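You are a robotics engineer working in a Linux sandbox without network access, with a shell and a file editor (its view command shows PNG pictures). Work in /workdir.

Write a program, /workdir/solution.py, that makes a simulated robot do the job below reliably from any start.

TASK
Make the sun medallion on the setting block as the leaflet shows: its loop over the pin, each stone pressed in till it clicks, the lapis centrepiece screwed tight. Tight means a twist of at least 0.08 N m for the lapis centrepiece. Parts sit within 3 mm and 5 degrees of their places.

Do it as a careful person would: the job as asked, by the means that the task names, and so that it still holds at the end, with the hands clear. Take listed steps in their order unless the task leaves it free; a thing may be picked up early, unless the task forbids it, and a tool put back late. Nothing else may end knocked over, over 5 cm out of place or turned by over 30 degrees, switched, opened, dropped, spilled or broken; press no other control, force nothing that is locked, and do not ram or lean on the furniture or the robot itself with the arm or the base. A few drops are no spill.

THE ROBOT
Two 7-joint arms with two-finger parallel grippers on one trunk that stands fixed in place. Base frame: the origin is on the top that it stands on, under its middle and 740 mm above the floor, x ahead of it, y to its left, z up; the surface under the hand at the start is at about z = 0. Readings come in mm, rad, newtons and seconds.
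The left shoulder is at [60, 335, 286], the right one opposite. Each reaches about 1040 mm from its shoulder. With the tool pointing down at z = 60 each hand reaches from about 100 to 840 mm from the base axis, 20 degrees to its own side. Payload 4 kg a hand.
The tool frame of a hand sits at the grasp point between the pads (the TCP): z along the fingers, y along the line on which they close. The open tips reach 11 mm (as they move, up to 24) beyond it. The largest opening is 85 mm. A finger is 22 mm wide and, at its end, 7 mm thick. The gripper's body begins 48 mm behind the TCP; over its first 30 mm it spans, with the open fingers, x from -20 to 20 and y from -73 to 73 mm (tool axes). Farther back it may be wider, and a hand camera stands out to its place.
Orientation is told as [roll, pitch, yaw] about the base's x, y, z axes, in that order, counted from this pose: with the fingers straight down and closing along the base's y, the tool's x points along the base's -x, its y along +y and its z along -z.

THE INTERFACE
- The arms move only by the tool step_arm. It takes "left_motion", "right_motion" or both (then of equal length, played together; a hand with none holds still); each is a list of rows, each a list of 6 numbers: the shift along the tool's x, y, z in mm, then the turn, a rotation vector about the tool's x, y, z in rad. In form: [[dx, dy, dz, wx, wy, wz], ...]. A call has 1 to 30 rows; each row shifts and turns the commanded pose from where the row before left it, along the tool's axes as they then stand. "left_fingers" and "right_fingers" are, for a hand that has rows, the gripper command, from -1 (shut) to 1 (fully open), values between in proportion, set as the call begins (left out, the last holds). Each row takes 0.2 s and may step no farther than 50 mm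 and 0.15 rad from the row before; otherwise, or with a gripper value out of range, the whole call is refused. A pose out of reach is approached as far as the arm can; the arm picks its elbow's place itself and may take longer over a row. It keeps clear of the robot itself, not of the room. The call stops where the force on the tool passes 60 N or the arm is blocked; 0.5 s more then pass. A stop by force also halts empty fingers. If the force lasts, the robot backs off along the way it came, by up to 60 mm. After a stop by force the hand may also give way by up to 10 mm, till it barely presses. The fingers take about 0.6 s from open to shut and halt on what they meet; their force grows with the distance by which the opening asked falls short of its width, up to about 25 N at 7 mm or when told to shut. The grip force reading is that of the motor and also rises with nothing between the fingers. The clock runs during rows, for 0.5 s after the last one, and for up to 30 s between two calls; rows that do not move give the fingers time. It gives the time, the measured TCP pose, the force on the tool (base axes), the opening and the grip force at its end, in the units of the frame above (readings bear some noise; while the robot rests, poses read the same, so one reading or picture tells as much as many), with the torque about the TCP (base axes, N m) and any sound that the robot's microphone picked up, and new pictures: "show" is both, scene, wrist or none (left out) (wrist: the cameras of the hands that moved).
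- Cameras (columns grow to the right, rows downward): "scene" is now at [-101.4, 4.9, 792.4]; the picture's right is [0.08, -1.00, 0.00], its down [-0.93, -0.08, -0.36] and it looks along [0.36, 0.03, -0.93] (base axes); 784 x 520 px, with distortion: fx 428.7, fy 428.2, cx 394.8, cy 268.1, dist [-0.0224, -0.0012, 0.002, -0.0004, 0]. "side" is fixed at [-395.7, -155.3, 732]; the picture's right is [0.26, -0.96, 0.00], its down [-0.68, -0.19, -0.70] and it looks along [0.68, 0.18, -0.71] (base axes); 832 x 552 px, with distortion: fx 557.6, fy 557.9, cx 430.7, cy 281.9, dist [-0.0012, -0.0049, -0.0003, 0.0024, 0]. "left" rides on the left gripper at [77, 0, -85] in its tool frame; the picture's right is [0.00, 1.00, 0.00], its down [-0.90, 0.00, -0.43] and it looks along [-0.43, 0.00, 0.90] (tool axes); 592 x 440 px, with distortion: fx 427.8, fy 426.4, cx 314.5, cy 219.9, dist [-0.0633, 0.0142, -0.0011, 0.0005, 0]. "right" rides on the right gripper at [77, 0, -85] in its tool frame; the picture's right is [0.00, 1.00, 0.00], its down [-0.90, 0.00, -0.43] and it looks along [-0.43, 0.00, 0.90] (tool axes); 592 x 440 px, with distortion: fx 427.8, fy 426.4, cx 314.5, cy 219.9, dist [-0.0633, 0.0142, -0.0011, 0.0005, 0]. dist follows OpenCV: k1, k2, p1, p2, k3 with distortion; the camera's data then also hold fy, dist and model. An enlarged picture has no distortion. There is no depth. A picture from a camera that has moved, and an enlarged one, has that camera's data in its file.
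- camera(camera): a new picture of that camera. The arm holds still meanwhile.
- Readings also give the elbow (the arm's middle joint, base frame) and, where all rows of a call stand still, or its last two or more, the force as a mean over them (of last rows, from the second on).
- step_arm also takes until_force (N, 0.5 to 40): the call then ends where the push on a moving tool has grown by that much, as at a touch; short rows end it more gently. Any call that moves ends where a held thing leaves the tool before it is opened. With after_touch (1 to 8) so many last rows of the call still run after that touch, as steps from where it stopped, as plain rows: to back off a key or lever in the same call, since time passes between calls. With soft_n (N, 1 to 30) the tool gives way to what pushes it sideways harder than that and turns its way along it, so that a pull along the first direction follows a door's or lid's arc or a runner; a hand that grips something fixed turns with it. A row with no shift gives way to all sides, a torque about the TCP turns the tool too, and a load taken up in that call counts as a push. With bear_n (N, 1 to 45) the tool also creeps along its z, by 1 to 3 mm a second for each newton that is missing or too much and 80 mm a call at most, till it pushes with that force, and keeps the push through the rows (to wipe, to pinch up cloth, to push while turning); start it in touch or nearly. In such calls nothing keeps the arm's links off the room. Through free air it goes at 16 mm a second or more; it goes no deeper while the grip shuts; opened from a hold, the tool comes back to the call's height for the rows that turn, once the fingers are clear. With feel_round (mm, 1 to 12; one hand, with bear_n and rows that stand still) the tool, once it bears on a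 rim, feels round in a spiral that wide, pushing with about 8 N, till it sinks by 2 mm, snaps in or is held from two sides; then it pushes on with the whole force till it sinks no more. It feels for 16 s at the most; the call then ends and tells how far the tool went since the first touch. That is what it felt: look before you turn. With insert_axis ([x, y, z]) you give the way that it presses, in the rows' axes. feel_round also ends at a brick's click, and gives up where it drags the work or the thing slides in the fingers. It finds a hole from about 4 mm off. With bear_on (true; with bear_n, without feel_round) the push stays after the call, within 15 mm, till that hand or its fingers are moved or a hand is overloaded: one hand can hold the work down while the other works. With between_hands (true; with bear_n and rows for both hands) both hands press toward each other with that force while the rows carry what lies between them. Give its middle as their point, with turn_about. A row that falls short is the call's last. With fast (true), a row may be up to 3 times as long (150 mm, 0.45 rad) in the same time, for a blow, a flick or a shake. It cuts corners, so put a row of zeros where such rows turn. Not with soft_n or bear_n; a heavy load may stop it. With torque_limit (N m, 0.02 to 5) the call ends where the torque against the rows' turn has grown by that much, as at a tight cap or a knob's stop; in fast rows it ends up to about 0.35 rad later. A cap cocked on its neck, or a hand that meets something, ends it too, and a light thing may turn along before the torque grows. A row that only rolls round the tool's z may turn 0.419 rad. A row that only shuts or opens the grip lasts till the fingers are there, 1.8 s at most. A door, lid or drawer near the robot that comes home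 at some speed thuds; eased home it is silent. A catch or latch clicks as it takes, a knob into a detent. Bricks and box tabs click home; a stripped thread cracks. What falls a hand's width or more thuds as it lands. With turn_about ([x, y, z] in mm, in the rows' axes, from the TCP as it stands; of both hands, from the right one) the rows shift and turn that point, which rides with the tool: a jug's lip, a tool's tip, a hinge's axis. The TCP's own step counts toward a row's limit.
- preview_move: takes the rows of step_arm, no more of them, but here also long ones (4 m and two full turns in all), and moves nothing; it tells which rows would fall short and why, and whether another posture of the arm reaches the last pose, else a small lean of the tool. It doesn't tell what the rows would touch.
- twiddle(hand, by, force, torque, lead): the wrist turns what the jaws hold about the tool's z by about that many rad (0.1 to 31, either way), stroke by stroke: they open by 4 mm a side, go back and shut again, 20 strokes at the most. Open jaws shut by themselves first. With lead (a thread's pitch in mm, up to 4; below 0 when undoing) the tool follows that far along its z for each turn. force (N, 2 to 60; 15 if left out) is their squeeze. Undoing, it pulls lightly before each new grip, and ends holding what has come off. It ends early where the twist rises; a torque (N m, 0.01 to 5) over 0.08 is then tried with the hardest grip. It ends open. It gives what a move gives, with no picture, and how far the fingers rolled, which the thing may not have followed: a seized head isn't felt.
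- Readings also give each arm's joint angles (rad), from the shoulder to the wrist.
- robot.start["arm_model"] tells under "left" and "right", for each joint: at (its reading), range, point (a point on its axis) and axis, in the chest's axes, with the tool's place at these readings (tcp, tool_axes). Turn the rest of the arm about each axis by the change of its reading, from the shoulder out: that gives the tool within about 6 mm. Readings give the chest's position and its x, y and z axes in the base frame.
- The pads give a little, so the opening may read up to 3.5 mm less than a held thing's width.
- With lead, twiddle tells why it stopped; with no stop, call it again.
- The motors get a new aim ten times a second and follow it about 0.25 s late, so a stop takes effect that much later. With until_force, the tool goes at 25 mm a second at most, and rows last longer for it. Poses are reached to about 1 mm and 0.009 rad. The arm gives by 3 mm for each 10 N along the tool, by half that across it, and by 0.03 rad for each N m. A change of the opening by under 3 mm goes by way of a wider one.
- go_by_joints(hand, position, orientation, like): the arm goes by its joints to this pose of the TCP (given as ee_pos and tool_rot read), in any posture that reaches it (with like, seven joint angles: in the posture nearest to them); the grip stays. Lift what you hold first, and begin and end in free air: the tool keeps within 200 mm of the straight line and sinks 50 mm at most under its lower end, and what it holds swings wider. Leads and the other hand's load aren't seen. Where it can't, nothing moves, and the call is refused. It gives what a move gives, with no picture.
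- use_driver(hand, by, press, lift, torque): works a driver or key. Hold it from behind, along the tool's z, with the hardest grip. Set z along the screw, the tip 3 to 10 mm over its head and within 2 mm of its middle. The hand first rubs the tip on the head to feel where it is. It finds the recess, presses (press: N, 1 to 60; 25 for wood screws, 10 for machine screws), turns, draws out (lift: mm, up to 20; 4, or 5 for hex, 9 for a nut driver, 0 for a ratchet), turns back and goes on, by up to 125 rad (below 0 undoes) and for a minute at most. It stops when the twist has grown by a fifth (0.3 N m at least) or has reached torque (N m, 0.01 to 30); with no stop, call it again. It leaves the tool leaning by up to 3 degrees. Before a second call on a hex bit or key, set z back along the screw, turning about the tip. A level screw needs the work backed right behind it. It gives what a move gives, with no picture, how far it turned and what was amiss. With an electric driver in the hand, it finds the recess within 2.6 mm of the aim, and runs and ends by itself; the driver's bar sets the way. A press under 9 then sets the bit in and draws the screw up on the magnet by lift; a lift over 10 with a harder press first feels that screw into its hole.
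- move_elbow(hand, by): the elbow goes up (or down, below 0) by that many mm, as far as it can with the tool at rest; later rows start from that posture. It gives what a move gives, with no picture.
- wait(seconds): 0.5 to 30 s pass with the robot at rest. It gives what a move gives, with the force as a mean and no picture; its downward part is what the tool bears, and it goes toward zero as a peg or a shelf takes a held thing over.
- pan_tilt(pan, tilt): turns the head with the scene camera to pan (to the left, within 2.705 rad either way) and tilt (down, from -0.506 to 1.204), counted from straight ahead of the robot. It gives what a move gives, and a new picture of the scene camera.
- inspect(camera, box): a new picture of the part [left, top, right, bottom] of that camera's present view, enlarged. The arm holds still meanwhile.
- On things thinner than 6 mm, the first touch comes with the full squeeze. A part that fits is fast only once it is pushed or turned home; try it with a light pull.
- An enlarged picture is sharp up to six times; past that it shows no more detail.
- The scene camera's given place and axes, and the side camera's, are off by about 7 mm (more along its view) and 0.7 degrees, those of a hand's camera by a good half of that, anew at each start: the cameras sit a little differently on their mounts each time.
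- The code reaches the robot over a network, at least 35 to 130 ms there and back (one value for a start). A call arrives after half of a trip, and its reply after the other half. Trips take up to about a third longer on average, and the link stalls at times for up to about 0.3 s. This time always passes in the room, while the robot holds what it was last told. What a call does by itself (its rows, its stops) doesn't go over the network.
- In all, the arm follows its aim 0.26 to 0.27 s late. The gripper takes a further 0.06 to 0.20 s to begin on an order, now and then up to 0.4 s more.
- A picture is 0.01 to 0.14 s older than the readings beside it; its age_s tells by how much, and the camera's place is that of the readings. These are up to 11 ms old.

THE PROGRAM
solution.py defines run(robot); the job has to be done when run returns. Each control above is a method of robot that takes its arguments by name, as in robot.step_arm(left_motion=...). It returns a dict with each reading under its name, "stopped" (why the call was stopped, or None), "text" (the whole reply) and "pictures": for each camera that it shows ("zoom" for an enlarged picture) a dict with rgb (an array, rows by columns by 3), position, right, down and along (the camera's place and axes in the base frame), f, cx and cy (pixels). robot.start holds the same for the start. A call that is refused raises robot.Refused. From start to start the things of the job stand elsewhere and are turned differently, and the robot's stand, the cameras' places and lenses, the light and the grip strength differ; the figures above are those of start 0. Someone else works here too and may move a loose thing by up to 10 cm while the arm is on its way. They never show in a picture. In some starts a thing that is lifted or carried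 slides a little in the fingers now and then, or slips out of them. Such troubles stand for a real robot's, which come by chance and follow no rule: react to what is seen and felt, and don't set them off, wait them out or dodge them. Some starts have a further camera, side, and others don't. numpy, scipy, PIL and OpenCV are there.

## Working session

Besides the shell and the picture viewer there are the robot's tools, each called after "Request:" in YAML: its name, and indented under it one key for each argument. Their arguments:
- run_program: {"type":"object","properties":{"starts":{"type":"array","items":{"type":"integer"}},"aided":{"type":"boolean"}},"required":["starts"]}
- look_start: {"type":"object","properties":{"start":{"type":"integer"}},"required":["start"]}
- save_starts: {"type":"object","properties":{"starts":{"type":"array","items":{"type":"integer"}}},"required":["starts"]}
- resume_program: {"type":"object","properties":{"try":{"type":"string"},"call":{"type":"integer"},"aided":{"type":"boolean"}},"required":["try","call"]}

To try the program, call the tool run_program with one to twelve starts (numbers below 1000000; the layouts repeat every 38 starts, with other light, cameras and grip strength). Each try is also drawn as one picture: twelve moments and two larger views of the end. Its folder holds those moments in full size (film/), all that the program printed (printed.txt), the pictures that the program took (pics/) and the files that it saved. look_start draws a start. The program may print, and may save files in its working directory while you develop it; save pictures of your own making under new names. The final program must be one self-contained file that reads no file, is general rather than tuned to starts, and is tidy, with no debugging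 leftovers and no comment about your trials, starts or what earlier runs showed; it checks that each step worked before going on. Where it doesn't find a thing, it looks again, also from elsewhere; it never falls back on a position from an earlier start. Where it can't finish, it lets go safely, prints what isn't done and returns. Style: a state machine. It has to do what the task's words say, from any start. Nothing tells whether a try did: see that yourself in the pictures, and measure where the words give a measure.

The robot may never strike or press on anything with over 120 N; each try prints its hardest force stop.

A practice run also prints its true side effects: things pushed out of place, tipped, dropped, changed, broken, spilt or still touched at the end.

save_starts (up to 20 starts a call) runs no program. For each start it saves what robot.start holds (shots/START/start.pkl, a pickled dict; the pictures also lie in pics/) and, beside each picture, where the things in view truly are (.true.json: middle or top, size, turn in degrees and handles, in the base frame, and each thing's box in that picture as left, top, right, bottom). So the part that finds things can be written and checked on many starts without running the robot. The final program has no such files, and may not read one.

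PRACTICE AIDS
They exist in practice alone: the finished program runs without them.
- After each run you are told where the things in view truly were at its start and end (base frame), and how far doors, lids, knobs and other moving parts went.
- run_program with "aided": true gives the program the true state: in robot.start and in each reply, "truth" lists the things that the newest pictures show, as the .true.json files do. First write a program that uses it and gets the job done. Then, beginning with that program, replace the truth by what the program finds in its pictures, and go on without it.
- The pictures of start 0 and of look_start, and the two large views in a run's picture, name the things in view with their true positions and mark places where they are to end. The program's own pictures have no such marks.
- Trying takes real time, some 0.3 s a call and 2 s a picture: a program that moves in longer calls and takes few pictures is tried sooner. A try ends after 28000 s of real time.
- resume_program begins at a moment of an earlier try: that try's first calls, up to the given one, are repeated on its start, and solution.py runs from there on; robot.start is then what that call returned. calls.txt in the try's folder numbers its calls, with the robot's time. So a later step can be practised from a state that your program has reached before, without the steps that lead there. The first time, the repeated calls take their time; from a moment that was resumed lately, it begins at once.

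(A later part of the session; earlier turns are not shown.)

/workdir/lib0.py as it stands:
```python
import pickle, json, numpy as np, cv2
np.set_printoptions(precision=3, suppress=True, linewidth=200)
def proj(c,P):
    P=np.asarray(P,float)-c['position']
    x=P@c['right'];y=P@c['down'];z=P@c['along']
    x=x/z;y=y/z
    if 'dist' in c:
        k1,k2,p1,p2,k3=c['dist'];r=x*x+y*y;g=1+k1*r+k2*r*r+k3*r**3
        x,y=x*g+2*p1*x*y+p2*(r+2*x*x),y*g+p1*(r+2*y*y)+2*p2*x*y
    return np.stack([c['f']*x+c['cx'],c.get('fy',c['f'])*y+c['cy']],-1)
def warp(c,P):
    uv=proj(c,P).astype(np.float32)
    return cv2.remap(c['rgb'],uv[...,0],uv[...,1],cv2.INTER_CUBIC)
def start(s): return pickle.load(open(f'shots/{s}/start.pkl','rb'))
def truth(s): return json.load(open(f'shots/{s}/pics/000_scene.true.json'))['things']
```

```bash
cd /workdir && cat mk.py && wc -l dev/*.py && ls runs 2>/dev/null | tail -3; ls
```

```text
import glob,sys
def source(): return ''.join(open(f).read() for f in sorted(glob.glob('/workdir/dev/p[0-9]_*.py')))
open('/workdir/sol.py','w').write(source())
if __name__=='__main__':
    a=sys.argv[1]
    if a=='final': s=source().rstrip()+'\n'
    elif a=='dev': s=source()+open('/workdir/dev/hook.py').read()+open('/workdir/dev/spy.py').read()+'\nrun=harness(run)\n'
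    elif a[0]=='x': s=source()+open('/workdir/dev/hook.py').read()+open('/workdir/dev/spy.py').read()+open(f'/workdir/dev/{a}.py').read()+'\nrun=harness(run)\n'
    else: s=source()+open('/workdir/dev/hook.py').read()+open(f'/workdir/dev/{a}.py').read()+'\nrun=harness(run)\n'
    if a[0] in 'dx' and len(sys.argv)>2: s=s.replace('RESUME=None',f'RESUME=({sys.argv[2]!r},{sys.argv[3]},{(sys.argv[4:] or ["find"])[0]!r})')
    compile(s,'solution.py','exec');open('/workdir/solution.py','w').write(s)
    43 dev/base.py
    27 dev/e1.py
    17 dev/e10.py
    10 dev/e11.py
    20 dev/e2.py
    29 dev/e3.py
    26 dev/e4.py
    27 dev/e5.py
    21 dev/e6.py
    28 dev/e7.py
    23 dev/e8.py
    20 dev/e9.py
     7 dev/ex.py
    58 dev/hook.py
    49 dev/kin.py
   117 dev/p1_head.py
   265 dev/p2_vision.py
   344 dev/p3_fit.py
   124 dev/p4_body.py
   467 dev/p5_plan.py
   935 dev/p6_job.py
    70 dev/spy.py
    38 dev/x1.py
    19 dev/x2.py
    19 dev/x3.py
    24 dev/x4.py
    22 dev/x5.py
  2849 total
032_start20
032_start3
032_start7
dev
dev_bak1
dev_bak2
e1.py
ed.py
howl.pkl
lg.py
lib0.py
mk.py
mont.py
onblock.pkl
pics
runs
shots
sol.py
solution.py
start0
t1.py
t10.py
t11.py
t12.py
t13.py
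t14.py
t15.py
t16.py
t17.py
t18.py
t19.py
t2.py
t20.py
t21.py
t22.py
t23.py
t24.py
t25.py
t26.py
t27.py
t28.py
t29.py
t3.py
t30.py
t31.py
t32.py
t33.py
t34.py
t35.py
t36.py
t37.py
t38.py
t39.py
t4.py
t40.py
t41.py
t42.py
t43.py
t44.py
t45.py
t46.py
t47.py
t48.py
t49.py
t5.py
t6.py
t7.py
t8.py
t9.py
tr.sh
v
x10.npy
x10b.npy
x10c.npy
x14.npy
```

```bash
cd /workdir && cat dev/p6_job.py
```

```text
# ---------------------------------------------------------------------------- the job

class Hopeless(Exception):
    """The job can't be finished."""


class Grip:
    """A hand's pose for gripping a part, the opening on the way there, and the way back from it."""

    def __init__(self, hand, place, axes, joints, gap, back):
        self.hand, self.place, self.axes, self.joints, self.gap, self.back = hand, place, axes, joints, gap, back

    def resembles(self, other):
        """Whether the fingers stand much alike in both."""
        return np.linalg.norm(self.place - other.place) < 15 and np.abs((self.axes * other.axes).sum(0)).min() > 0.96


# Kinds of grip in the order of preference: the tool's lean, how far the part sits from the middle of the pads,
# by how much the fingers open wider than the part, and the clearance that the arm needs.
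GRIP_STYLES = ((0.0, 0, 11, 4.0), (0.0, 6, 10, 3.0), (0.0, 6, 6, 1.5), (0.2, 0, 10, 3.0), (0.2, 6, 8, 2.0),
               (0.35, 0, 10, 3.0), (0.35, 6, 8, 2.0), (0.5, 5, 8, 2.0), (0.62, 5, 6, 0.5), (0.62, 8, 6, 0.5))
LEAST_ROOM = -2.0     # the clearance at which a grip is still tried, gently, where there is no better one
MOST_LEAN = (-0.6, 1.15)   # how far the tool can lean near the table, with its camera down and up

YAWS = np.arange(24) * np.pi / 12
HOVER = 80.0          # distance from which a grip is approached
HEAD_DOUBT = 25.0     # how far off a place seen from the head may be
GEM_FIT = 0.35        # the least fit at which a gem is taken to be there
TABLE_MIDDLE, TABLE_HALF = np.array([220.0, 0.0, 0.0]), 540.0

# Where a hand looks at a place from: its roll, its height and how far it stands aside.
STANDS = ((2.1, 135, 25), (0.7, 195, -45), (-0.7, 130, -25), (-2.1, 185, 45))


class Job:
    """The state machine: each state is a method that does its step and returns the next state."""

    def __init__(self, robot):
        self.robot, self.room = robot, Room()
        self.mishaps = (Trouble, robot.Refused, ValueError, cv2.error)   # the last two: a fit that breaks down
        self.hands = [Hand(robot, name, self.room) for name in ("left", "right")]
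        self.hands[0].other, self.hands[1].other = self.hands[::-1]
        self.hand = self.hands[0]          # the hand at work
        self.steps = [("plate", None), *SEATS, ("lapis", None)]
        self.part, self.grip = None, None  # the loose part that is being fetched, and how
        self.held = None                   # the part in the hand, with its pose in the tool frame
        self.last_held_at = None           # where it was when the fingers last showed it
        self.head_shift = np.zeros(3)      # correction of the head camera's place
        self.in_doubt = False              # whether what has been set must be looked over
        self.popped = 0                    # how many of the stones that were set have come loose
        self.trail = None                  # points near which a missing part should lie
        self.falls = {}                    # for each kind of part that left the fingers, the way along which it did
        self.others = 0                    # how many of its kind were known when a part went missing
        self.first_looks = []              # the searches that are made at once for it
        self.searches = []                 # the searches that are left for the present step, if no part is known
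        self.unseen = np.zeros((0, 3))     # spots of the bench that the present search hasn't seen
        self.phantoms = []                 # what was taken for a part and a closer look didn't confirm
        self.setbacks, self.trips = 0, 0   # in the present step
        self.failed = []                   # the grips that didn't get hold of a part, in the present step

    @property
    def kind(self):
        return self.steps[0][0]

    def work(self):
        state, patience = self.survey, 50
        try:
            while state is not None:
                try:
                    state = state()
                except self.mishaps as trouble:
                    print(f"Setback: {trouble}")
                    state, self.setbacks, patience = self.recover, self.setbacks + 1, patience - 1
                    if self.setbacks > 12 or patience == 0:
                        raise Hopeless("too much went wrong") from trouble
        except Hopeless as reason:
            print(f"Stopping: {reason}")
            self.give_up()
        self.withdraw()

    # ------------------------------------------------------------------------ looking

    def head_view(self, picture):
        """A view from the head, with the robot masked."""
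        view = View(dict(picture, position=np.array(picture["position"]) + self.head_shift))
        view.hide_balls(np.concatenate([MAST_BALLS[:-1]] + [hand.balls() for hand in self.hands]) + [0, 0, 0, 6])
        return view

    def take_in(self, view, middle, half, step, doubt, with_plate=False):
        """Notes the loose parts that a view shows and the spots of the bench that it covers."""
        room = self.room
        room.hide_in(view)
        if with_plate and self.kind == "plate":
            self.note_plate(view, middle, half, doubt)
        room.take_in(view, middle, half, step, doubt)
        room.loose = [part for part in room.loose if part.kind == "plate" or not self.refuted(part)]
        near, far = [view.sees(view.project(self.unseen[:, None] + radius * radial(YAWS[::3]))).mean(1) for radius in (6, 20)]
        self.unseen = self.unseen[(near < 1) | (far < 0.5) | (np.abs(self.unseen - middle)[:, :2].max(1) > half - 15)]

    def refuted(self, part):
        """Whether the like of it was looked for there in vain: once for a glimpse from afar, else twice."""
        vain = sum(part.kind == other.kind and level_distance(part.place, other.place) < 12 for other in self.phantoms)
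        return vain >= (1 if part.doubt >= HEAD_DOUBT or part.kind is None else 2)

    def note_plate(self, view, middle, half, doubt):
        """Looks for the loose plate in a view of the bench."""
        found = find_plate(view, middle, half)
        if found is None or not self.room.on_bench(found[0]):
            return
        plate = next((part for part in self.room.loose if part.kind == "plate"), None)
        if plate is None:
            plate = Part("plate", found[0], doubt)
            self.room.loose.append(plate)
        pose = measure_plate(view, *found) if doubt < HEAD_DOUBT else None
        plate.place, plate.axes = pose or (found[0], turn(found[1]))
        plate.doubt, plate.propped = 1.0 if pose else max(doubt, 10.0), False

    def look_round(self, hand, middle, half):
        """Takes a picture with a hand's camera and notes the parts that it shows."""
        self.take_in(hand.look(), middle, half, 1.0, 4.0, True)

    def look_from_head(self, enlarged):
        """Looks the bench over with the head camera; if enlarged, in four tiles."""
        room = self.room
        for hand in self.hands:
            hand.park()
        picture = self.robot.pan_tilt(pan=0.0, tilt=1.204)["pictures"]["scene"]
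        view = self.head_view(picture)
        room.leaflet, room.bumped = find_leaflet(view, room.block) or room.leaflet, False
        self.take_in(view, TABLE_MIDDLE, TABLE_HALF, 1.5, HEAD_DOUBT, True)
        for corner in 0.45 * np.array(list(np.ndindex(2, 2))) if enlarged else []:
            box = np.r_[corner, corner + 0.55] * np.tile(picture["rgb"].shape[1::-1], 2)
            view = self.head_view(self.robot.inspect(camera="scene", box=np.int32(box).tolist())["pictures"]["zoom"])
            self.take_in(view, TABLE_MIDDLE, TABLE_HALF, 1.5, HEAD_DOUBT)

    def peer_at(self, spot):
        """Looks at a spot of the table with whichever hand's camera best sees it; tells whether one could."""
        axes = np.array([tool_axes(yaw, lean) for lean in (0.0, 0.45, -0.45) for yaw in YAWS[::2]])
        places = spot - axes @ (CAMERA_AT + 270 * CAMERA_AXES[:, 2] + [25, 0, 0])
        options = []
        for hand in self.hands:
            joints, room = hand.try_poses(places, axes, [0])
            sight = hand.sight(Part("lapis", spot, 0.0), places, axes)
            worth = np.minimum(sight, 20) / 4 - hand.effort(joints) - 3 * np.abs(axes[:, 2, 0]) - 2 * hand.parked
            options += [(worth[i], hand, i, joints[i]) for i in np.flatnonzero((room > 15) & (sight > -2))]
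        for _, hand, i, joints in sorted(options, key=lambda option: -option[0])[:4]:
            try:
                hand.travel(places[i], axes[i], joints)
            except NoWay:
                continue
            self.hand = hand
            self.look_round(hand, spot, 200)
            return True
        return False

    def look_from(self, centre, roll, height, aside):
        """A picture of a place from one side with the hand at work; None if it can't get there."""
        hand = self.hand
        axes = tool_axes(np.arctan2(*(hand.arm.shoulder - centre)[1::-1]) + roll + 0.1 * self.setbacks)
        places = at_height(centre, height) + np.outer([1, 0.5, 0], axes @ [0.4 * (height - 135), aside, 0])
        joints, clear = hand.try_poses(places, np.array([axes] * 3), [0])
        if clear.max() < 15:
            return None
        best = np.argmax(clear >= 15)
        hand.travel(places[best], axes, joints[best])
        hand.settle()
        return hand.look()

    def stands(self):
        """The stands for looking, in the order that suits the wrist."""
        return STANDS if self.hand.joints[6] < 0 else STANDS[::-1]

    def views_round(self, centre):
        """Pictures of a place from as many sides as a hand can get to, with the leaflet masked."""
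        for _ in self.hands:
            self.hand.set_gap(FULL_GAP)
            views = [view for stand in self.stands() if (view := self.look_from(centre, *stand)) is not None]
            if len(views) > 1:
                for view in views:
                    view.hide(self.room.leaflet.corners(6))
                return views
            self.hand = self.hand.other
        raise Trouble("no hand can look from several sides")

    # ------------------------------------------------------------------------ getting ready

    def survey(self):
        """Finds the block and the leaflet, folds the arms away and looks the bench over."""
        room = self.room
        for hand in self.hands:
            if not hand.parked:
                hand.draw_in()
        for pan in (0.0, -0.5, 0.5):
            view = self.head_view(self.robot.pan_tilt(pan=pan, tilt=1.15)["pictures"]["scene"])
            room.block = find_block(view, np.array([300.0, 0.0]), 420)
            room.leaflet = None if room.block is None else find_leaflet(view, room.block)
            if room.leaflet is not None:
                self.look_from_head(False)
                return self.calibrate
        raise Hopeless("the setting block and the leaflet weren't found")

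    def calibrate(self):
        """Measures the block, its pins and a hand camera's mounting error, from four sides; one hand at a time."""
        room = self.room
        plates = [part.place for part in room.loose if part.kind == "plate"] or [room.block]
        self.hand = hand = max((hand for hand in self.hands if not hand.calibrated),
                               key=lambda hand: level_distance(hand.arm.shoulder, plates[0]))
        centre, views = room.block, []
        for stand in self.stands():
            view = self.look_from(centre, *stand)
            if view is None:
                continue
            views.append(view)
            if len(views) == 1 and room.block_turn is None:
                centre = find_block(views[0], centre, 150)
                if centre is None:
                    raise Trouble(f"the {hand.name} camera doesn't show the block")
        if len(views) < 3:
            raise Trouble(f"the {hand.name} hand can't look at the block from enough sides")
        mount, centre, fit = fit_mount(views, centre)
        bearing, clearness = find_pins(views, centre)
        if fit < 0.5 or clearness < 1.2:
            raise Trouble(f"the {hand.name} camera doesn't show the block clearly")
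        hand.mount, hand.calibrated = mount, True
        if room.block_turn is None:
            self.head_shift = centre - room.block
            for part in room.loose + room.outlines:
                part.place = part.place + self.head_shift
            room.leaflet.foot += self.head_shift
        room.block, room.block_turn = centre, bearing
        for view in views:
            self.take_in(view, centre, 230, 1.2, 4.0)
        return self.next_step() if hand.other.calibrated else self.calibrate

    # ------------------------------------------------------------------------ searching for a part

    def candidates(self):
        """The loose parts that would do for the present step: one on the block, else the surest and handiest first."""
        def cost(part):
            way = level_distance(part.place, self.hand.arm.shoulder) + 0.5 * level_distance(part.place, self.room.block)
            failures = sum(level_distance(grip.place, part.place) < 25 for grip in self.failed)
            return way - 5000 * part.propped + 600 * (part.sightings < 2 and part.doubt > 5) + 150 * failures

        return sorted((part for part in self.room.loose if part.kind == self.kind), key=cost)

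    def bench_spots(self):
        """Spots all over the bench where a gem could lie."""
        spots = at_height(self.room.block, 8.0) + grid((500, 580), 20.0, turn(self.room.block_turn).T[:2])
        balls = np.c_[spots, np.zeros(len(spots))][:, None]
        fixed = np.concatenate([MAST_BALLS] + [hand.arm.column_balls() for hand in self.hands])
        return spots[self.room.on_bench(spots) & (self.room.clearance(balls) > 7) & (ball_gap(balls, fixed) > 4)]

    def plan_searches(self):
        """Lists the searches for the present step's part, the most promising first."""
        fell = self.kind in self.falls
        self.trail, self.first_looks, self.unseen = self.falls.get(self.kind, self.room.block[None]), [], self.bench_spots()
        guesses, sweeps = [partial(self.guess, 200.0)] * 3 * fell, [partial(self.sweep, np.inf)] * 14
        self.searches = [*guesses, self.search_from_head, *guesses, *sweeps, self.search_block,
                         *[partial(self.guess, np.inf)] * 6, self.search_anew, *sweeps, *sweeps, self.search_from_head]

    def miss(self, *trail, fell=False):
        """Sets out to look for a part that went missing, or fell, along these points."""
        trail = np.concatenate([np.linspace(a, b, 8) for a, b in zip(trail, trail[1:] + trail[-1:])])
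        if fell:
            self.falls[self.kind], self.room.outlines = trail, []
            self.plan_searches()
        self.trail, self.others, self.unseen = trail, len(self.candidates()), self.bench_spots()
        self.first_looks = [partial(self.sweep, 120.0)] * 4
        if self.kind == "plate":
            self.first_looks.insert(0, partial(self.search_plate, trail.mean(0)))
< truncated lines 271-624 >
... self.room.block + height * UP - axes @ self.held.place, axes

    def lay_plate(self):
        """Lowers the plate onto the block with its loop over the pin."""
        hand, room = self.hand, self.room
        place, axes = self.plate_grip(28)
        joints, clear = hand.try_poses(place, axes, [0])
        if clear[0] < 0:
            raise Trouble("the plate can't be brought over the block in this grip")
        hand.travel(place, axes, joints[0], 28)
        hand.settle()
        for _ in range(4):
            self.measure_held_plate()
            hand.go(*self.plate_grip(12), step=5.0, rest=1)
            self.check_hold()
            hand.lower(self.plate_grip(-5)[0], 4.0)
            self.measure_held_plate()
            place, axes = self.held_pose()
            if place[2] < BLOCK_TOP + 1.5 and axes[2, 2] > np.cos(0.04):
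                break
            hand.go(hand.aim + 14 * UP, step=5.0, rest=2)
        else:
            raise Trouble("the plate doesn't go down over the pins")
        room.plate = self.let_go(11)
        hand.go(hand.aim + 40 * UP, step=10.0, rest=1)
        return self.check_plate

    def check_plate(self):
        """Looks whether the plate lies flat in its place."""
        room = self.room
        room.plate.place = at_height(room.plate.place, BLOCK_TOP)
        room.plate.axes = turn(np.arctan2(room.plate.axes[1, 0], room.plate.axes[0, 0]))
        if not self.measure_medallion(self.hand.look()):
            room.plate = None
            self.miss(room.block, fell=True)
            raise Trouble("the plate doesn't lie in its place")
        return self.step_done()

    def measure_medallion(self, view):
        """Measures the plate on the block, where it has a little play; tells whether it is in its place."""
        room = self.room
        place, axes, fit = fit_plate(view, room.plate.place, room.plate.axes, False, (2.5, 1.2, 0.7))
        twist = wrap(np.arctan2(axes[1, 0], axes[0, 0]) - room.block_turn)
        if fit < 0.35 or level_distance(place, room.block) > 2.8 or abs(twist) > np.radians(4.5):
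            return False
        room.plate.place, room.plate.axes = place, axes
        return True

    def seat_axes(self, seat):
        """Upright tool axes for working at a seat: the fingers close toward the plate's middle, clear of its neighbours."""
        bearing = np.arctan2(*(seat - self.room.plate.place)[1::-1])
        return np.array([tool_axes(bearing + side + nudge) for side in (-np.pi / 2, np.pi / 2) for nudge in (0, -0.13, 0.13)])

    def ways_to_set(self, hand, foot):
        """Tool poses that set the present gem with its foot so in the tool frame: places, axes, postures over them, clearances."""
        lapis = self.kind == "lapis"
        goal = self.target()[0] + lapis * (THREAD_START - HUB_TOP) * UP
        axes = np.array([tool_axes(yaw) for yaw in YAWS]) if lapis else self.seat_axes(goal)
        places, lift = goal - axes @ foot, BLOCK_TOP + STUD_TOP + 14 - goal[2]
        return places + lift * UP, axes, *hand.try_poses(places, axes, [lift, 0], 34 if lapis else 22, self.room.plate)

    def carry_gem(self):
        """Brings the held gem over its place, with the fingers turned clear of what is already there."""
        hand, lapis = self.hand, self.held.kind == "lapis"
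        places, axes, joints, clear = self.ways_to_set(hand, self.held.place)
        if clear.max() <= LEAST_ROOM:
            return self.put_down
        # For the lapis the wrist's roll must have room for the strokes.
        worth = -np.abs(joints[:, 6] + hand.arm.side) if lapis else np.minimum(clear, 5) - hand.effort(joints) / 2
        best = np.argmax(np.where(clear > LEAST_ROOM, worth, -np.inf))
        hand.travel(places[best], axes[best], joints[best], 30.0)
        self.check_hold()
        return self.start_thread if lapis else self.press_stone

    def misfit(self, height=None):
        """Looks at the held gem and its place in one picture; gives the level shift that brings it there.

        A height tells how far over the block its foot is known to stand.
        """
        hand, gem = self.hand, self.held
        self.check_hold()
        view = hand.look()
        if not self.measure_medallion(view):
            self.in_doubt = True
            raise Trouble("the plate isn't seen in its place")
        view.clear[:] = 255
        foot = self.held_pose()[0] if height is None else at_height(self.held_pose()[0], BLOCK_TOP + height)
        middle, _ = fit_gem(view, gem.kind, foot + gem.top / 2 * UP, (6.0, 0.8), hand.axes.T[:2])
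        self.hold(gem, middle - gem.top / 2 * UP, np.eye(3))
        return at_height(self.target()[0] - middle, 0.0)

    def foot_height(self):
        return self.held_pose()[0][2] - BLOCK_TOP

    def over_target(self, height):
        """The TCP's place that brings the held gem's foot this high over the block, above its place."""
        return at_height(self.target()[0], BLOCK_TOP + height) - self.hand.aim_axes @ self.held.place

    def press_stone(self):
        """Lines the stone up with its cup and presses it in till it clicks."""
        hand = self.hand
        hand.go(self.over_target(SEAT_RIM + 5), step=8.0, rest=2)
        aim = hand.place + self.misfit()
        hand.heard("snap")
        for _ in range(4):
            if level_distance(aim, hand.aim) > 0.7:
                hand.go(at_height(aim, self.over_target(SEAT_RIM + 3)[2]), rest=1)
            hand.lower(at_height(aim, self.over_target(SEAT_FLOOR - 6)[2]), 6.0)
            self.check_hold()
            in_cup = self.foot_height() < SEAT_RIM - 2
            if in_cup and "snap" not in hand.sounds:
                hand.lower(hand.aim - 9 * UP, 14.0)
            if in_cup or "snap" in hand.sounds:
                break
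            aim = aim + self.misfit(SEAT_RIM)
            hand.go(hand.aim + 5 * UP)
        else:
            raise Trouble(f"the {self.kind} doesn't go into its cup")
        stone = self.let_go(6)
        hand.go(hand.aim + 32 * UP, step=11.0)
        return self.set_in(stone) if hand.heard("snap") else partial(self.press_home, stone, False)

    def press_home(self, stone, seen_upright):
        """Presses a stone that lies in its cup till it clicks. One that doesn't is looked at, and taken out if askew."""
        stone.place, stone.axes = self.target()[0], np.eye(3)
        for force in (12.0, 22.0):
            proud = self.press_on(stone, force)
            if self.hand.heard("snap"):
                return self.set_in(stone)
        if seen_upright and proud < 0.5:
            print(f"The {stone.kind} sits fully down, but its click wasn't heard.")
            return self.set_in(stone)
        if seen_upright:
            stone.propped = True
            self.room.loose.append(stone)
        else:
            self.miss(stone.middle, fell=True)
        raise Trouble(f"the {stone.kind} gives no click")

    def set_in(self, gem):
        gem.place, gem.axes, gem.step = self.target()[0], np.eye(3), self.steps[0]
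        self.room.fitted.append(gem)
        return self.step_done() if gem.kind != "lapis" else self.tighten

    def press_on(self, gem, force):
        """Presses on a gem of the medallion with the shut fingertips; gives how far it stood above its place."""
        axes = self.seat_axes(gem.place)
        place = gem.place + (gem.top + tip_reach(0)) * UP
        for hand in (self.hand, self.hand.other):
            joints, clear = hand.try_poses(np.tile(place, (len(axes), 1)), axes, [20, 0], 0.0, gem)
            if clear.max() > LEAST_ROOM:
                break
        else:
            raise Trouble(f"no hand can press on the {gem.kind}")
        best = np.argmax(np.minimum(clear, 5) - hand.effort(joints) / 2)
        self.hand = hand
        hand.set_gap(0.0)
        hand.travel(place + 20 * UP, axes[best], joints[best], 20.0)
        hand.lower(place - 8 * UP, 3.0)
        proud = hand.place[2] - place[2]
        if force and "snap" not in hand.sounds:
            hand.lower(hand.aim - 16 * UP, force)
        hand.go(place + 30 * UP, step=11.0)
        return proud

    def mend(self):
        """Presses on the stones, from the last one outward, while one that was heard to come loose hasn't clicked."""
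        stones = [gem for gem in self.room.fitted if gem.kind != "lapis"]
        self.popped += sum(hand.heard("pop") for hand in self.hands)
        for stone in sorted(stones, key=lambda stone: level_distance(stone.place, stones[-1].place)):
            if self.popped > 0 and self.room.plate is not None:
                self.press_on(stone, 18.0)
                self.popped -= self.hand.heard("snap")
        self.in_doubt, self.popped = self.in_doubt or self.popped > 0, 0
        return self.find if self.steps and not self.in_doubt else self.inspect

    def start_thread(self):
        """Sets the lapis on the stud and gives it a first turn."""
        hand = self.hand
        hand.go(self.over_target(STUD_TOP + 5), step=8.0, rest=2)
        aim = hand.place + self.misfit()
        for _ in range(5):
            hand.go(at_height(aim, self.over_target(STUD_TOP + 3)[2]), rest=1)
            hand.lower(at_height(aim, self.over_target(HUB_TOP)[2]), 4.0)
            shift = self.misfit()
            if np.linalg.norm(shift) < 0.9:
                break
            aim = aim + shift
            hand.go(hand.aim + 4 * UP)
        else:
            raise Trouble("the lapis doesn't go onto the stud")
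        hand.go(hand.aim - 0.7 * UP)
        next_state = self.set_in(self.release())
        self.twiddle(2 * np.pi, 1.0)
        return next_state

    def twiddle(self, by, lead):
        """Turns the lapis stroke by stroke; tells whether it came to take the torque."""
        hand = self.hand
        hand.read(self.robot.twiddle(hand=hand.name, by=by, force=20.0, torque=TIGHT_TORQUE, lead=lead))
        hand.aim, hand.aim_axes = hand.place, hand.axes
        return bool(hand.stopped) and "torque asked" in hand.stopped

    def turning_place(self):
        """The TCP's place for turning the lapis, with the fingertips above the stones."""
        return at_height(self.room.plate.place, BLOCK_TOP + SEAT_FLOOR + 16.5 + tip_reach(28))

    def tighten(self):
        """Screws the lapis down till it takes the torque, and feels that it is down."""
        hand = self.hand
        for _ in range(3):
            hand.move(self.turning_place(), rest=2)
            if self.twiddle(20.0, 0.2):
                hand.go(hand.aim + 45 * UP, step=11.0)
                if self.press_on(self.room.fitted[-1], 0.0) > 2.0:
                    raise Trouble("the lapis sticks before it is down")
                return self.step_done()
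        raise Trouble("the lapis doesn't come tight")

    def unscrew(self):
        """Takes the lapis off the stud, so that it can be set anew."""
        hand, lapis = self.hand, self.room.fitted[-1]
        hand.set_gap(lapis.width + 10)
        place, axes = self.turning_place() + 2 * UP, np.array([tool_axes(yaw) for yaw in YAWS])
        joints, clear = hand.try_poses(np.tile(place, (len(axes), 1)), axes, [40, 0], None, lapis)
        best = np.argmax(np.where(clear > LEAST_ROOM, -np.abs(joints[:, 6] + hand.arm.side), -np.inf))
        hand.travel(place + 40 * UP, axes[best], joints[best], 40.0)
        if not hand.lower(place, 4.0):
            self.twiddle(-24.0, -1.0)
            hand.set_gap(0.0)
        self.room.fitted.pop()
        self.hold(lapis, hand.place - (self.turning_place() - lapis.place), np.eye(3))
        self.last_held_at = self.room.block
        hand.move(hand.aim + 30 * UP, until_force=3.0)
        return self.recover

    def inspect(self):
        """Looks the medallion over; a part that isn't in its place is done again."""
        room = self.room
        self.hand.set_gap(FULL_GAP)
        plate_seen, missing = False, room.fitted
        for stand in self.stands():
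            view = self.look_from(room.block, *stand) if missing or not plate_seen else None
            if view is not None:
                plate_seen |= self.measure_medallion(view)
                missing = [gem for gem in missing if kind_at(view, gem.place + (gem.top - 3) * UP, 4.0) != gem.kind]
        self.in_doubt = False
        if plate_seen:
            self.steps[:0] = [gem.step for gem in missing]
            room.fitted = [gem for gem in room.fitted if gem not in missing]
        elif self.steps:
            self.steps.insert(0, ("plate", None))
            room.plate = None
        else:
            raise Hopeless("the medallion isn't seen in its place")
        if missing or not plate_seen:
            self.miss(room.block, fell=True)
            raise Trouble(f"the {self.kind} has left its place")
        if self.steps:
            return self.find
        print("The medallion is finished.")
        return None

    def withdraw(self):
        try:
            for hand in self.hands:
                hand.park()
        except self.mishaps as trouble:
            print(f"An arm stays over the table: {trouble}")

    # ------------------------------------------------------------------------ when things go wrong

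    def rise(self):
        """Draws the hand back to where it is clear of everything on the table."""
        hand = self.hand
        if hand.place[2] < 110:
            back = -hand.aim_axes[:, 2] if self.held is None and hand.place[2] < 70 else UP
            hand.move(hand.aim + back * min(HOVER, (115 - hand.place[2]) / back[2]), step=10.0)

    def recover(self):
        """Gets the hand clear, empty, and takes the present step up again."""
        hand = self.hand
        if not all(hand.calibrated for hand in self.hands):
            return self.survey if self.room.block_turn is None else self.calibrate
        if self.steps and self.kind == "lapis" and any(gem.kind == "lapis" for gem in self.room.fitted):
            self.rise()
            return self.unscrew
        self.in_doubt |= self.room.plate is not None and self.setbacks % 4 == 0
        if self.held is not None:
            hand.set_gap(0.0)
            if not hand.holding:
                self.miss(self.last_held_at, self.release().middle, fell=True)
                hand.read(self.robot.wait(seconds=2.0))
        self.rise()
        return self.mend if self.held is None else self.put_down

    def give_up(self):
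        """Sets down what is held, gets the hands clear and tells what isn't done."""
        try:
            self.rise()
            if self.held is not None and self.hand.holding:
                self.put_down()
        except (Hopeless, *self.mishaps):
            if self.held is not None:
                self.hand.move(at_height(self.hand.aim, 15.0), step=6.0, until_force=3.0)
                self.let_go(11)
            self.rise()
        print("Not done: " + (", ".join(kind for kind, _ in self.steps) or "the last check"))


def run(robot):
    Job(robot).work()
```

```bash
cd /workdir && sed -n 268,630p dev/p6_job.py
```

```text
        self.first_looks = [partial(self.sweep, 120.0)] * 4
        if self.kind == "plate":
            self.first_looks.insert(0, partial(self.search_plate, trail.mean(0)))
        elif fell and level_distance(trail, self.room.block).min() < BLOCK_RADIUS + 25:
            self.first_looks.insert(0, self.search_block)

    def find(self):
        """Goes on to fetch a part for the present step, or to the next search for one."""
        if self.room.bumped:
            self.look_from_head(False)
        parts = self.candidates()
        if self.first_looks and len(parts) <= self.others:
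            return self.first_looks.pop(0)
        self.first_looks = []
        if parts:
            return self.approach
        if self.searches:
            return self.searches.pop(0)
        raise Hopeless(f"no {self.kind} was found")

    def search_from_head(self):
        self.look_from_head(True)
        return self.find

    def search_anew(self):
        self.unseen, self.phantoms = self.bench_spots(), []
        return self.find

    def sweep(self, reach):
        """Looks with a hand at the likeliest unseen patch of the bench within this distance from the trail."""
        away = level_distance(self.unseen[:, None], self.trail).min(1)
        spots, away = self.unseen[away < reach], away[away < reach]
        if len(spots):
            spot = spots[np.argmax((level_distance(spots[:, None], spots) < 90).sum(1) ** 0.5 * np.exp(-away / 200))]
            radius = 15 if self.peer_at(at_height(spot, 0.0)) else 60
            self.unseen = self.unseen[level_distance(self.unseen, spot) > radius]
        return self.find

    def guess(self, reach):
        """Takes the colourless thing nearest to where the gem fell for that gem, lying with its metal side up."""
        room, trail = self.room, self.falls.get(self.kind, self.trail)
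        things = room.outlines + [part for part in room.loose if part.kind == "howlite" and not part.examined]
        things = [(level_distance(trail, thing.place).min() + thing.doubt, Part(None, thing.place, thing.doubt)) for thing in things]
        things = [(away, thing) for away, thing in things if away < reach and not self.refuted(thing)]
        if things and self.kind != "plate":
            thing = min(things, key=lambda pair: pair[0])[1]
            self.phantoms.append(thing)
            room.loose = [part for part in room.loose if part.kind != "howlite" or level_distance(part.place, thing.place) > 15]
            room.loose.append(Part(self.kind, thing.place, max(thing.doubt, 6.0)))
            room.loose[-1].tipped = True
        return self.find

    def search_block(self):
        """Looks from several sides for a part that fell onto the block."""
        room, gem = self.room, Part(self.kind, None, 1.0)
        if self.kind == "plate":
            return partial(self.search_plate, room.block)
        views = self.views_round(room.block)
        for view in views:
            view.hide_balls([[*other.middle, other.radius + 2] for other in room.fitted])
        near = find_stray(views, room.block, gem.radius - 1)
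        if near is not None:
            middle, axis, fit, _ = pose_gem(views, self.kind, near, False)
            if fit > GEM_FIT:
                gem.lay(middle, axis)
                return partial(self.take_stray, gem)
        for view in views:
            self.take_in(view, room.block, 230, 1.2, 4.0)
        return self.find

    def search_plate(self, near):
        """Looks from several sides for the plate, which may lie aslant on something."""
        plate = Part("plate", None, 1.0)
        plate.place, plate.axes = pose_plate(self.views_round(near), near) or (None, None)
        return self.find if plate.place is None else partial(self.take_stray, plate)

    # ------------------------------------------------------------------------ fetching a part

    def take_stray(self, part):
        """Goes on to fetch a part that fell onto something, unless it fell into its place."""
        room, (place, axes) = self.room, self.target()
        room.loose = [other for other in room.loose if not other.propped and other.kind != "plate"]
        if part.kind == "plate" and np.abs(part.axes - axes).max() < 0.06 and np.linalg.norm(part.place - place) < 2.5:
            room.plate = part
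            return self.check_plate
        if part.kind not in ("plate", "lapis") and not part.tipped and np.linalg.norm(part.place - place) < 3.5:
            return partial(self.press_home, part, True)
        part.propped = True
        room.loose.append(part)
        return self.approach

    def target(self):
        """Where the foot of the present step's part is to end, and its axes there."""
        plate = self.room.plate
        if self.kind == "plate":
            return self.room.block, turn(self.room.block_turn)
        if self.kind == "lapis":
            return plate.place + HUB_TOP * UP, plate.axes
        return plate.place + SEAT_CIRCLE * plate.axes @ radial(np.radians(self.steps[0][1])) + SEAT_FLOOR * UP, plate.axes

    def grip_places(self, part, middle, axes, shifts):
        """The TCP's places for gripping a part whose middle is there, so far along the pads, with these tool axes."""
        bottom = middle[2] - part.depth(part.axes[:, 2])
        floor = bottom + SEAT_FLOOR * (part.kind == "plate")
        if part.propped and self.room.plate is not None:
            among_cups = level_distance(middle, self.room.block) < PLATE_RADIUS + 14
            floor = max(floor, BLOCK_TOP + (SEAT_RIM if among_cups else SEAT_FLOOR))
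        slope = axes[:, 2, 0]
        tips = np.maximum(0 if part.tipped else bottom + part.tips, floor + 1.4 + 11 * np.abs(slope) + shifts * slope)
        return at_height(middle, 0.0) + np.outer(tips, UP) - tip_reach(part.width) * axes[:, :, 2] - shifts[:, None] * axes[:, :, 0]

    def ways_to_grip(self, part):
        """Yields sets of grips (yaw, lean, shift), each with its spare opening and needed clearance, the best set first."""
        x, y, z = part.axes[:, 2]
        aslant = abs(z) < 0.97 and part.kind != "plate"
        square = np.arctan2(y, x) + np.array([np.pi, 0.0, -np.pi / 2, np.pi / 2])[:2 if abs(z) > 0.3 else 4]
        if part.tipped:
            # With its crown toward the camera and near the pads' far edge, leaning the tool will stand it up.
            for lean, spare, need in ((-0.15, 11, 4.0), (0.0, 8, 2.0)):
                yield [(yaw, lean, -4) for yaw in (square[:1] if aslant else YAWS)], spare, need
        for yaws in (square, YAWS) if aslant else (YAWS,):
            for lean, shift, spare, need in GRIP_STYLES[:3] if yaws is square else GRIP_STYLES:
                finer = np.r_[yaws, yaws + np.pi / 24] if yaws is YAWS and (lean or part.propped) else yaws
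                ways = [(yaw, side, end) for side in {lean, -lean} for end in {shift, -shift} for yaw in finer]
                if not (part.kind == "plate" and shift):
                    yield ways, spare + 2 * (aslant and yaws is YAWS), need

    def choose_grip(self, part):
        """The best way to grip a part: upright where there is room, else leaning; None if there is none."""
        flat = part.kind == "plate"
        goal, goal_axes = self.target()
        sets_it = [flat or self.ways_to_set(hand, [0, 0, tip_reach(part.width) + part.tips])[3].max() > LEAST_ROOM
                   for hand in self.hands]
        slant, tight = slant_to(part.axes[:, 2] if flat else UP), [(-np.inf, None)]
        for ways, spare, need in self.ways_to_grip(part):
            axes, shifts = np.array([tool_axes(*way[:2]) for way in ways]), np.array(ways)[:, 2]
            places, gap, options = self.grip_places(part, part.middle, axes, shifts), part.width + spare, []
            high = places[:, 2] + 24 * axes[:, 2, 2] + shifts * axes[:, 2, 0] - part.middle[2]   # the tips over its middle
            places, axes = part.middle + (places - part.middle) @ slant.T, slant @ axes
            back = np.tile(slant[:, 2], (len(axes), 1)) if flat else -axes[:, :, 2]
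            for hand, handy in zip(self.hands, sets_it):
                joints, room = hand.try_poses(places, axes, [HOVER, 50, 25, 0], gap, part, back)
                sight = np.minimum(*[hand.sight(part, places + lift * back, axes) for lift in (HOVER, 20)])
                stays = np.abs(axes - hand.aim_axes).max((1, 2)) < 0.02
                worth = (np.minimum(room, 9) / 3 + np.minimum(sight, 12) / 4 - hand.effort(joints)
                         - 2.5 * hand.parked + 1.5 * stays + 8 * handy)
                if flat and part.doubt < 5:
                    carried = goal_axes @ part.axes.T @ axes
                    ends, end_room = hand.try_poses(self.grip_places(part, goal + part.top / 2 * UP, carried, shifts), carried,
                                                    [30, 0], gap, part, UP)
                    worth += (axes[:, :, 0] @ part.axes[:, 0]) / 2 - 4 * np.clip(0.45 - hand.arm.slack(ends), 0, None)
                    room = np.minimum(room, end_room)
                for i in np.flatnonzero((room > LEAST_ROOM) & (sight > 0) & (high < 2)):
                    grip = Grip(hand, places[i], axes[i], joints[i], gap, back[i])
                    failures = sum(grip.resembles(other) for other in self.failed)
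                    shallow = part.tipped and high[i] > -0.5
                    if room[i] > need and sight[i] > 6 and not failures and not shallow:
                        options.append((worth[i], grip))
                    tight.append((min(room[i], sight[i] - 2, 4.0) + 0.7 * stays[i] - 10 * failures - 3 * shallow, grip))
            if options:
                return max(options, key=lambda option: option[0])[1]
        return max(tight, key=lambda option: option[0])[1]

    def forget(self, part):
        """Gives up a part that isn't where it was thought to be, and sets out to look round there."""
        self.phantoms.append(part)
        if part in self.room.loose:
            self.room.loose.remove(part)
        self.miss(part.middle, fell=part.propped)

    def approach(self):
        """Brings a hand over the part and looks, till the part lies where the hand is aimed."""
        part = self.candidates()[0]
        self.trips += 1
        if self.trips > 30:
            raise Hopeless(f"the {part.kind} can't be brought to its place")
        for _ in range(5):
            grip, before, sightings = self.choose_grip(part), part.middle, part.sightings
            if grip is None:
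                if part.doubt > 3 and not part.propped and self.peer_at(part.place) and part in self.room.loose:
                    if self.choose_grip(part) is not None:
                        continue
                self.forget(part)
                raise Trouble(f"there is no room to grip the {part.kind}")
            self.hand = hand = grip.hand
            if abs(hand.gap - grip.gap) > 8:
                hand.set_gap(grip.gap)
            hand.travel(grip.place + HOVER * grip.back, grip.axes, grip.joints, HOVER)
            if not part.propped:
                part.doubt = max(part.doubt, 4.0)
                self.look_round(hand, part.middle, 130)
                if not (part.doubt < 2 if part.kind == "plate" else part.sightings > sightings or self.examine(part)):
                    self.forget(part)
                    return self.find
                if part not in self.room.loose:
                    self.room.loose.append(part)
            again = self.choose_grip(part)
            if again and again.hand is hand and np.allclose(again.axes, grip.axes) and level_distance(part.middle, before) < 20:
                self.part, self.grip = part, again
                return self.grasp
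        raise Trouble(f"the {part.kind} gives no steady aim")

    def examine(self, part):
        """Measures a part from close by; tells whether it is there."""
        if part.kind == "plate":
            place, axes, fit = fit_plate(self.hand.look(), part.place, part.axes, part.propped)
            if fit > 0.4:
                part.place, part.axes = place, axes
            return fit > 0.4
        view = self.hand.look(part.middle, part.radius + 16)
        if part.propped:
            axis, kind = part.axes[:, 2], part.kind
            middle, fit = fit_gem(view, kind, part.middle, (4.0, 4.0), axis=axis)
        else:
            self.room.hide_in(view)
            middle, axis, fit, kind = pose_gem([view], part.kind, part.middle, True)
            if part.views and level_distance(middle, part.middle) < 4:
                # From its crown, a gem on its side looks much like an upright one; several views tell them apart.
                middle, axis, _, _ = pose_gem(part.views + [view], part.kind, middle, True)
                middle, fit = fit_gem(view, part.kind, middle, (2.0, 2.0), axis=axis)
            else:
                part.views = []
            part.views = part.views[-1:] + [view]
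        if fit < GEM_FIT - 0.1 * part.propped:
            return False
        if kind != part.kind and axis[2] > 0.97:
            self.room.loose.append(Part(kind, at_height(middle, 0.0), 4.0))
            self.room.loose[-1].examined = True
            return False
        part.lay(middle, axis)
        part.examined = True
        return True

    def grasp(self):
        """Goes down to the part, looks once more from just above it, grips it and lifts it."""
        hand, part, grip = self.hand, self.part, self.grip
        self.failed.append(grip)
        above = (max(part.top, part.width) + 4) * grip.back
        hand.go(grip.place + above, gap=grip.gap, rest=2)
        middle, axis, tipped = part.middle, part.axes[:, 2], part.tipped
        if not self.examine(part):
            self.forget(part)
            raise Trouble(f"the {part.kind} isn't where it was")
        if part.axes[:, 2] @ axis < 0.96 or part.tipped != tipped:
            self.failed.pop()
            hand.go(grip.place + HOVER * grip.back)
            return self.approach
        place, part.views = grip.place + part.middle - middle, []
        if level_distance(place, grip.place) > 1.5:
            hand.go(place + above)
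        if hand.lower(place, 4.0) and hand.place[2] > place[2] + 2:
            raise Trouble(f"the fingers met something on the way to the {part.kind}")
        hand.set_gap(0.0)
        self.room.loose.remove(part)
        askew = part.kind != "plate" and (part.tipped or part.propped)   # only on the table is its pose sure
        if not (hand.holding if askew else abs(hand.gap - part.width + 0.5) < 2.5):
            self.miss(part.middle, fell=part.propped)
            hand.set_gap(grip.gap)
            raise Trouble(f"the fingers didn't close on the {part.kind}")
        self.failed.pop()
        self.hold(part, part.place, part.axes)
        self.check_hold()
        away = np.zeros(3)
        if part.kind == "plate":
            away = 10 * radial(np.arctan2(*(part.place - self.room.block)[1::-1]))
            hand.go(place + 24 * grip.back, step=8.0)
        hand.go(place + HOVER * grip.back + away, step=14.0)
        self.check_hold()
        if part.kind == "plate":
            return self.lay_plate
        return self.put_down if askew or abs(grip.axes[2, 0]) > 0.05 else self.carry_gem

    def hold(self, part, place, axes):
        """Notes that the hand holds a part which now has this pose."""
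        hand = self.hand
        part.place, part.axes = hand.axes.T @ (place - hand.place), hand.axes.T @ axes
        self.held, hand.load = part, placed(part.balls(), part.place[None], part.axes[None])[0]

    def held_pose(self):
        return self.hand.place + self.hand.axes @ self.held.place, self.hand.axes @ self.held.axes

    def check_hold(self):
        if not self.hand.holding:
            raise Trouble(f"the {self.held.kind} left the fingers")
        self.last_held_at = self.held_pose()[0]

    def release(self):
        """Notes that the held part stays where it is; gives it, with its pose in the base frame."""
        part = self.held
        part.place, part.axes = self.held_pose()
        self.held, self.hand.load = None, np.zeros((0, 4))
        return part

    def let_go(self, spare):
        """Opens the fingers a little and gives the part."""
        part = self.release()
        self.hand.set_gap(part.width + spare)
        return part

    def put_down(self):
        """Sets the held part on a free spot of the table near the block, as nearly upright as the tool can lean."""
        hand, part, room = self.hand, self.held, self.room
        spots = np.concatenate([at_height(room.block, 0.0) + (r + part.radius) * radial(YAWS) for r in (115, 150, 190, 240)])
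        free = room.clearance(np.c_[spots + 5 * UP, np.full(len(spots), part.radius)][:, None])
        before_leaflet = (room.leaflet.foot - spots) @ room.leaflet.back > 90
        spots = spots[(free > 30) & (spots[:, 0] > 120 + part.radius) & before_leaflet & room.on_bench(spots)]
        # The other hand should be able to take over there.
        shared = np.array([250 < level_distance(spot, hand.other.arm.shoulder) < 640 for spot in spots])
        x, y, z = part.axes[:, 2]
        needed = 0.0 if abs(y) > 0.7 else wrap(np.arctan2(x, -z) - 1) + 1
        for lean in np.clip(needed, *MOST_LEAN) * np.array([1.0, 0.87, 0.74] if part.tipped and len(spots) else [1.0] * bool(len(spots))):
            axes = np.array([tool_axes(yaw, lean) for yaw in YAWS[::2] for _ in spots])
            places = np.tile(spots, (len(YAWS[::2]), 1)) + part.depth(axes[0] @ part.axes[:, 2]) * UP - axes @ part.middle
            joints, clear = hand.try_poses(places, axes, [HOVER, 0], part.width + 11, None, UP)
            if clear.max() > 3:
                break
        else:
            raise Hopeless(f"there is no free spot for the {part.kind}")
        worth = np.minimum(clear, 20) / 10 - hand.effort(joints) + 2 * np.tile(shared, len(YAWS[::2]))
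        best = np.argmax(np.where(clear > 3, worth, -np.inf))
        hand.travel(places[best] + HOVER * UP, axes[best], joints[best], 0.0 if lean else HOVER)
        hand.go(places[best] + 12 * UP)
        self.check_hold()
        hand.lower(places[best] - 8 * UP, 3.0)
        self.let_go(11)
        part.tipped, part.propped = part.axes[2, 2] < 0.8, False
        part.place, part.axes, part.doubt = at_height(part.middle, 0.0), np.eye(3), 6.0
        room.loose.append(part)
        hand.go(hand.aim + HOVER * UP)
        return self.mend

    # ------------------------------------------------------------------------ the leaflet's steps

    def step_done(self):
        self.steps.pop(0)
        return self.next_step()

    def next_step(self):
        """Forgets what went wrong in the last step."""
        self.setbacks, self.trips, self.failed = 0, 0, []
        for hand in self.hands:
            hand.refused, hand.in_the_way = [], []
        if self.steps:
            self.plan_searches()
        return self.mend

    def measure_held_plate(self):
        self.check_hold()
        place, axes, fit = fit_plate(self.hand.look(), *self.held_pose(), True, (6.0, 3.0, 1.5, 0.8, 0.6))
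        if fit < 0.4:
            raise Trouble("the plate in the hand isn't seen clearly")
        self.hold(self.held, place, axes)

    def plate_grip(self, height):
        """The tool's pose that brings the held plate this high over its place on the block."""
        axes = turn(self.room.block_turn) @ self.held.axes.T
        return self.room.block + height * UP - axes @ self.held.place, axes

    def lay_plate(self):
        """Lowers the plate onto the block with its loop over the pin."""
        hand, room = self.hand, self.room
        place, axes = self.plate_grip(28)
        joints, clear = hand.try_poses(place, axes, [0])
```

```bash
cd /workdir && python3 mk.py dev && timeout 500 python3 t17.py 0 1 2>&1 | tail -8
```

```text
0  r l l r r20[-111.  -10.] l11[ 154. -279.] l l l r 6.3s
1  l l l l r r r l l r 1.2s
```

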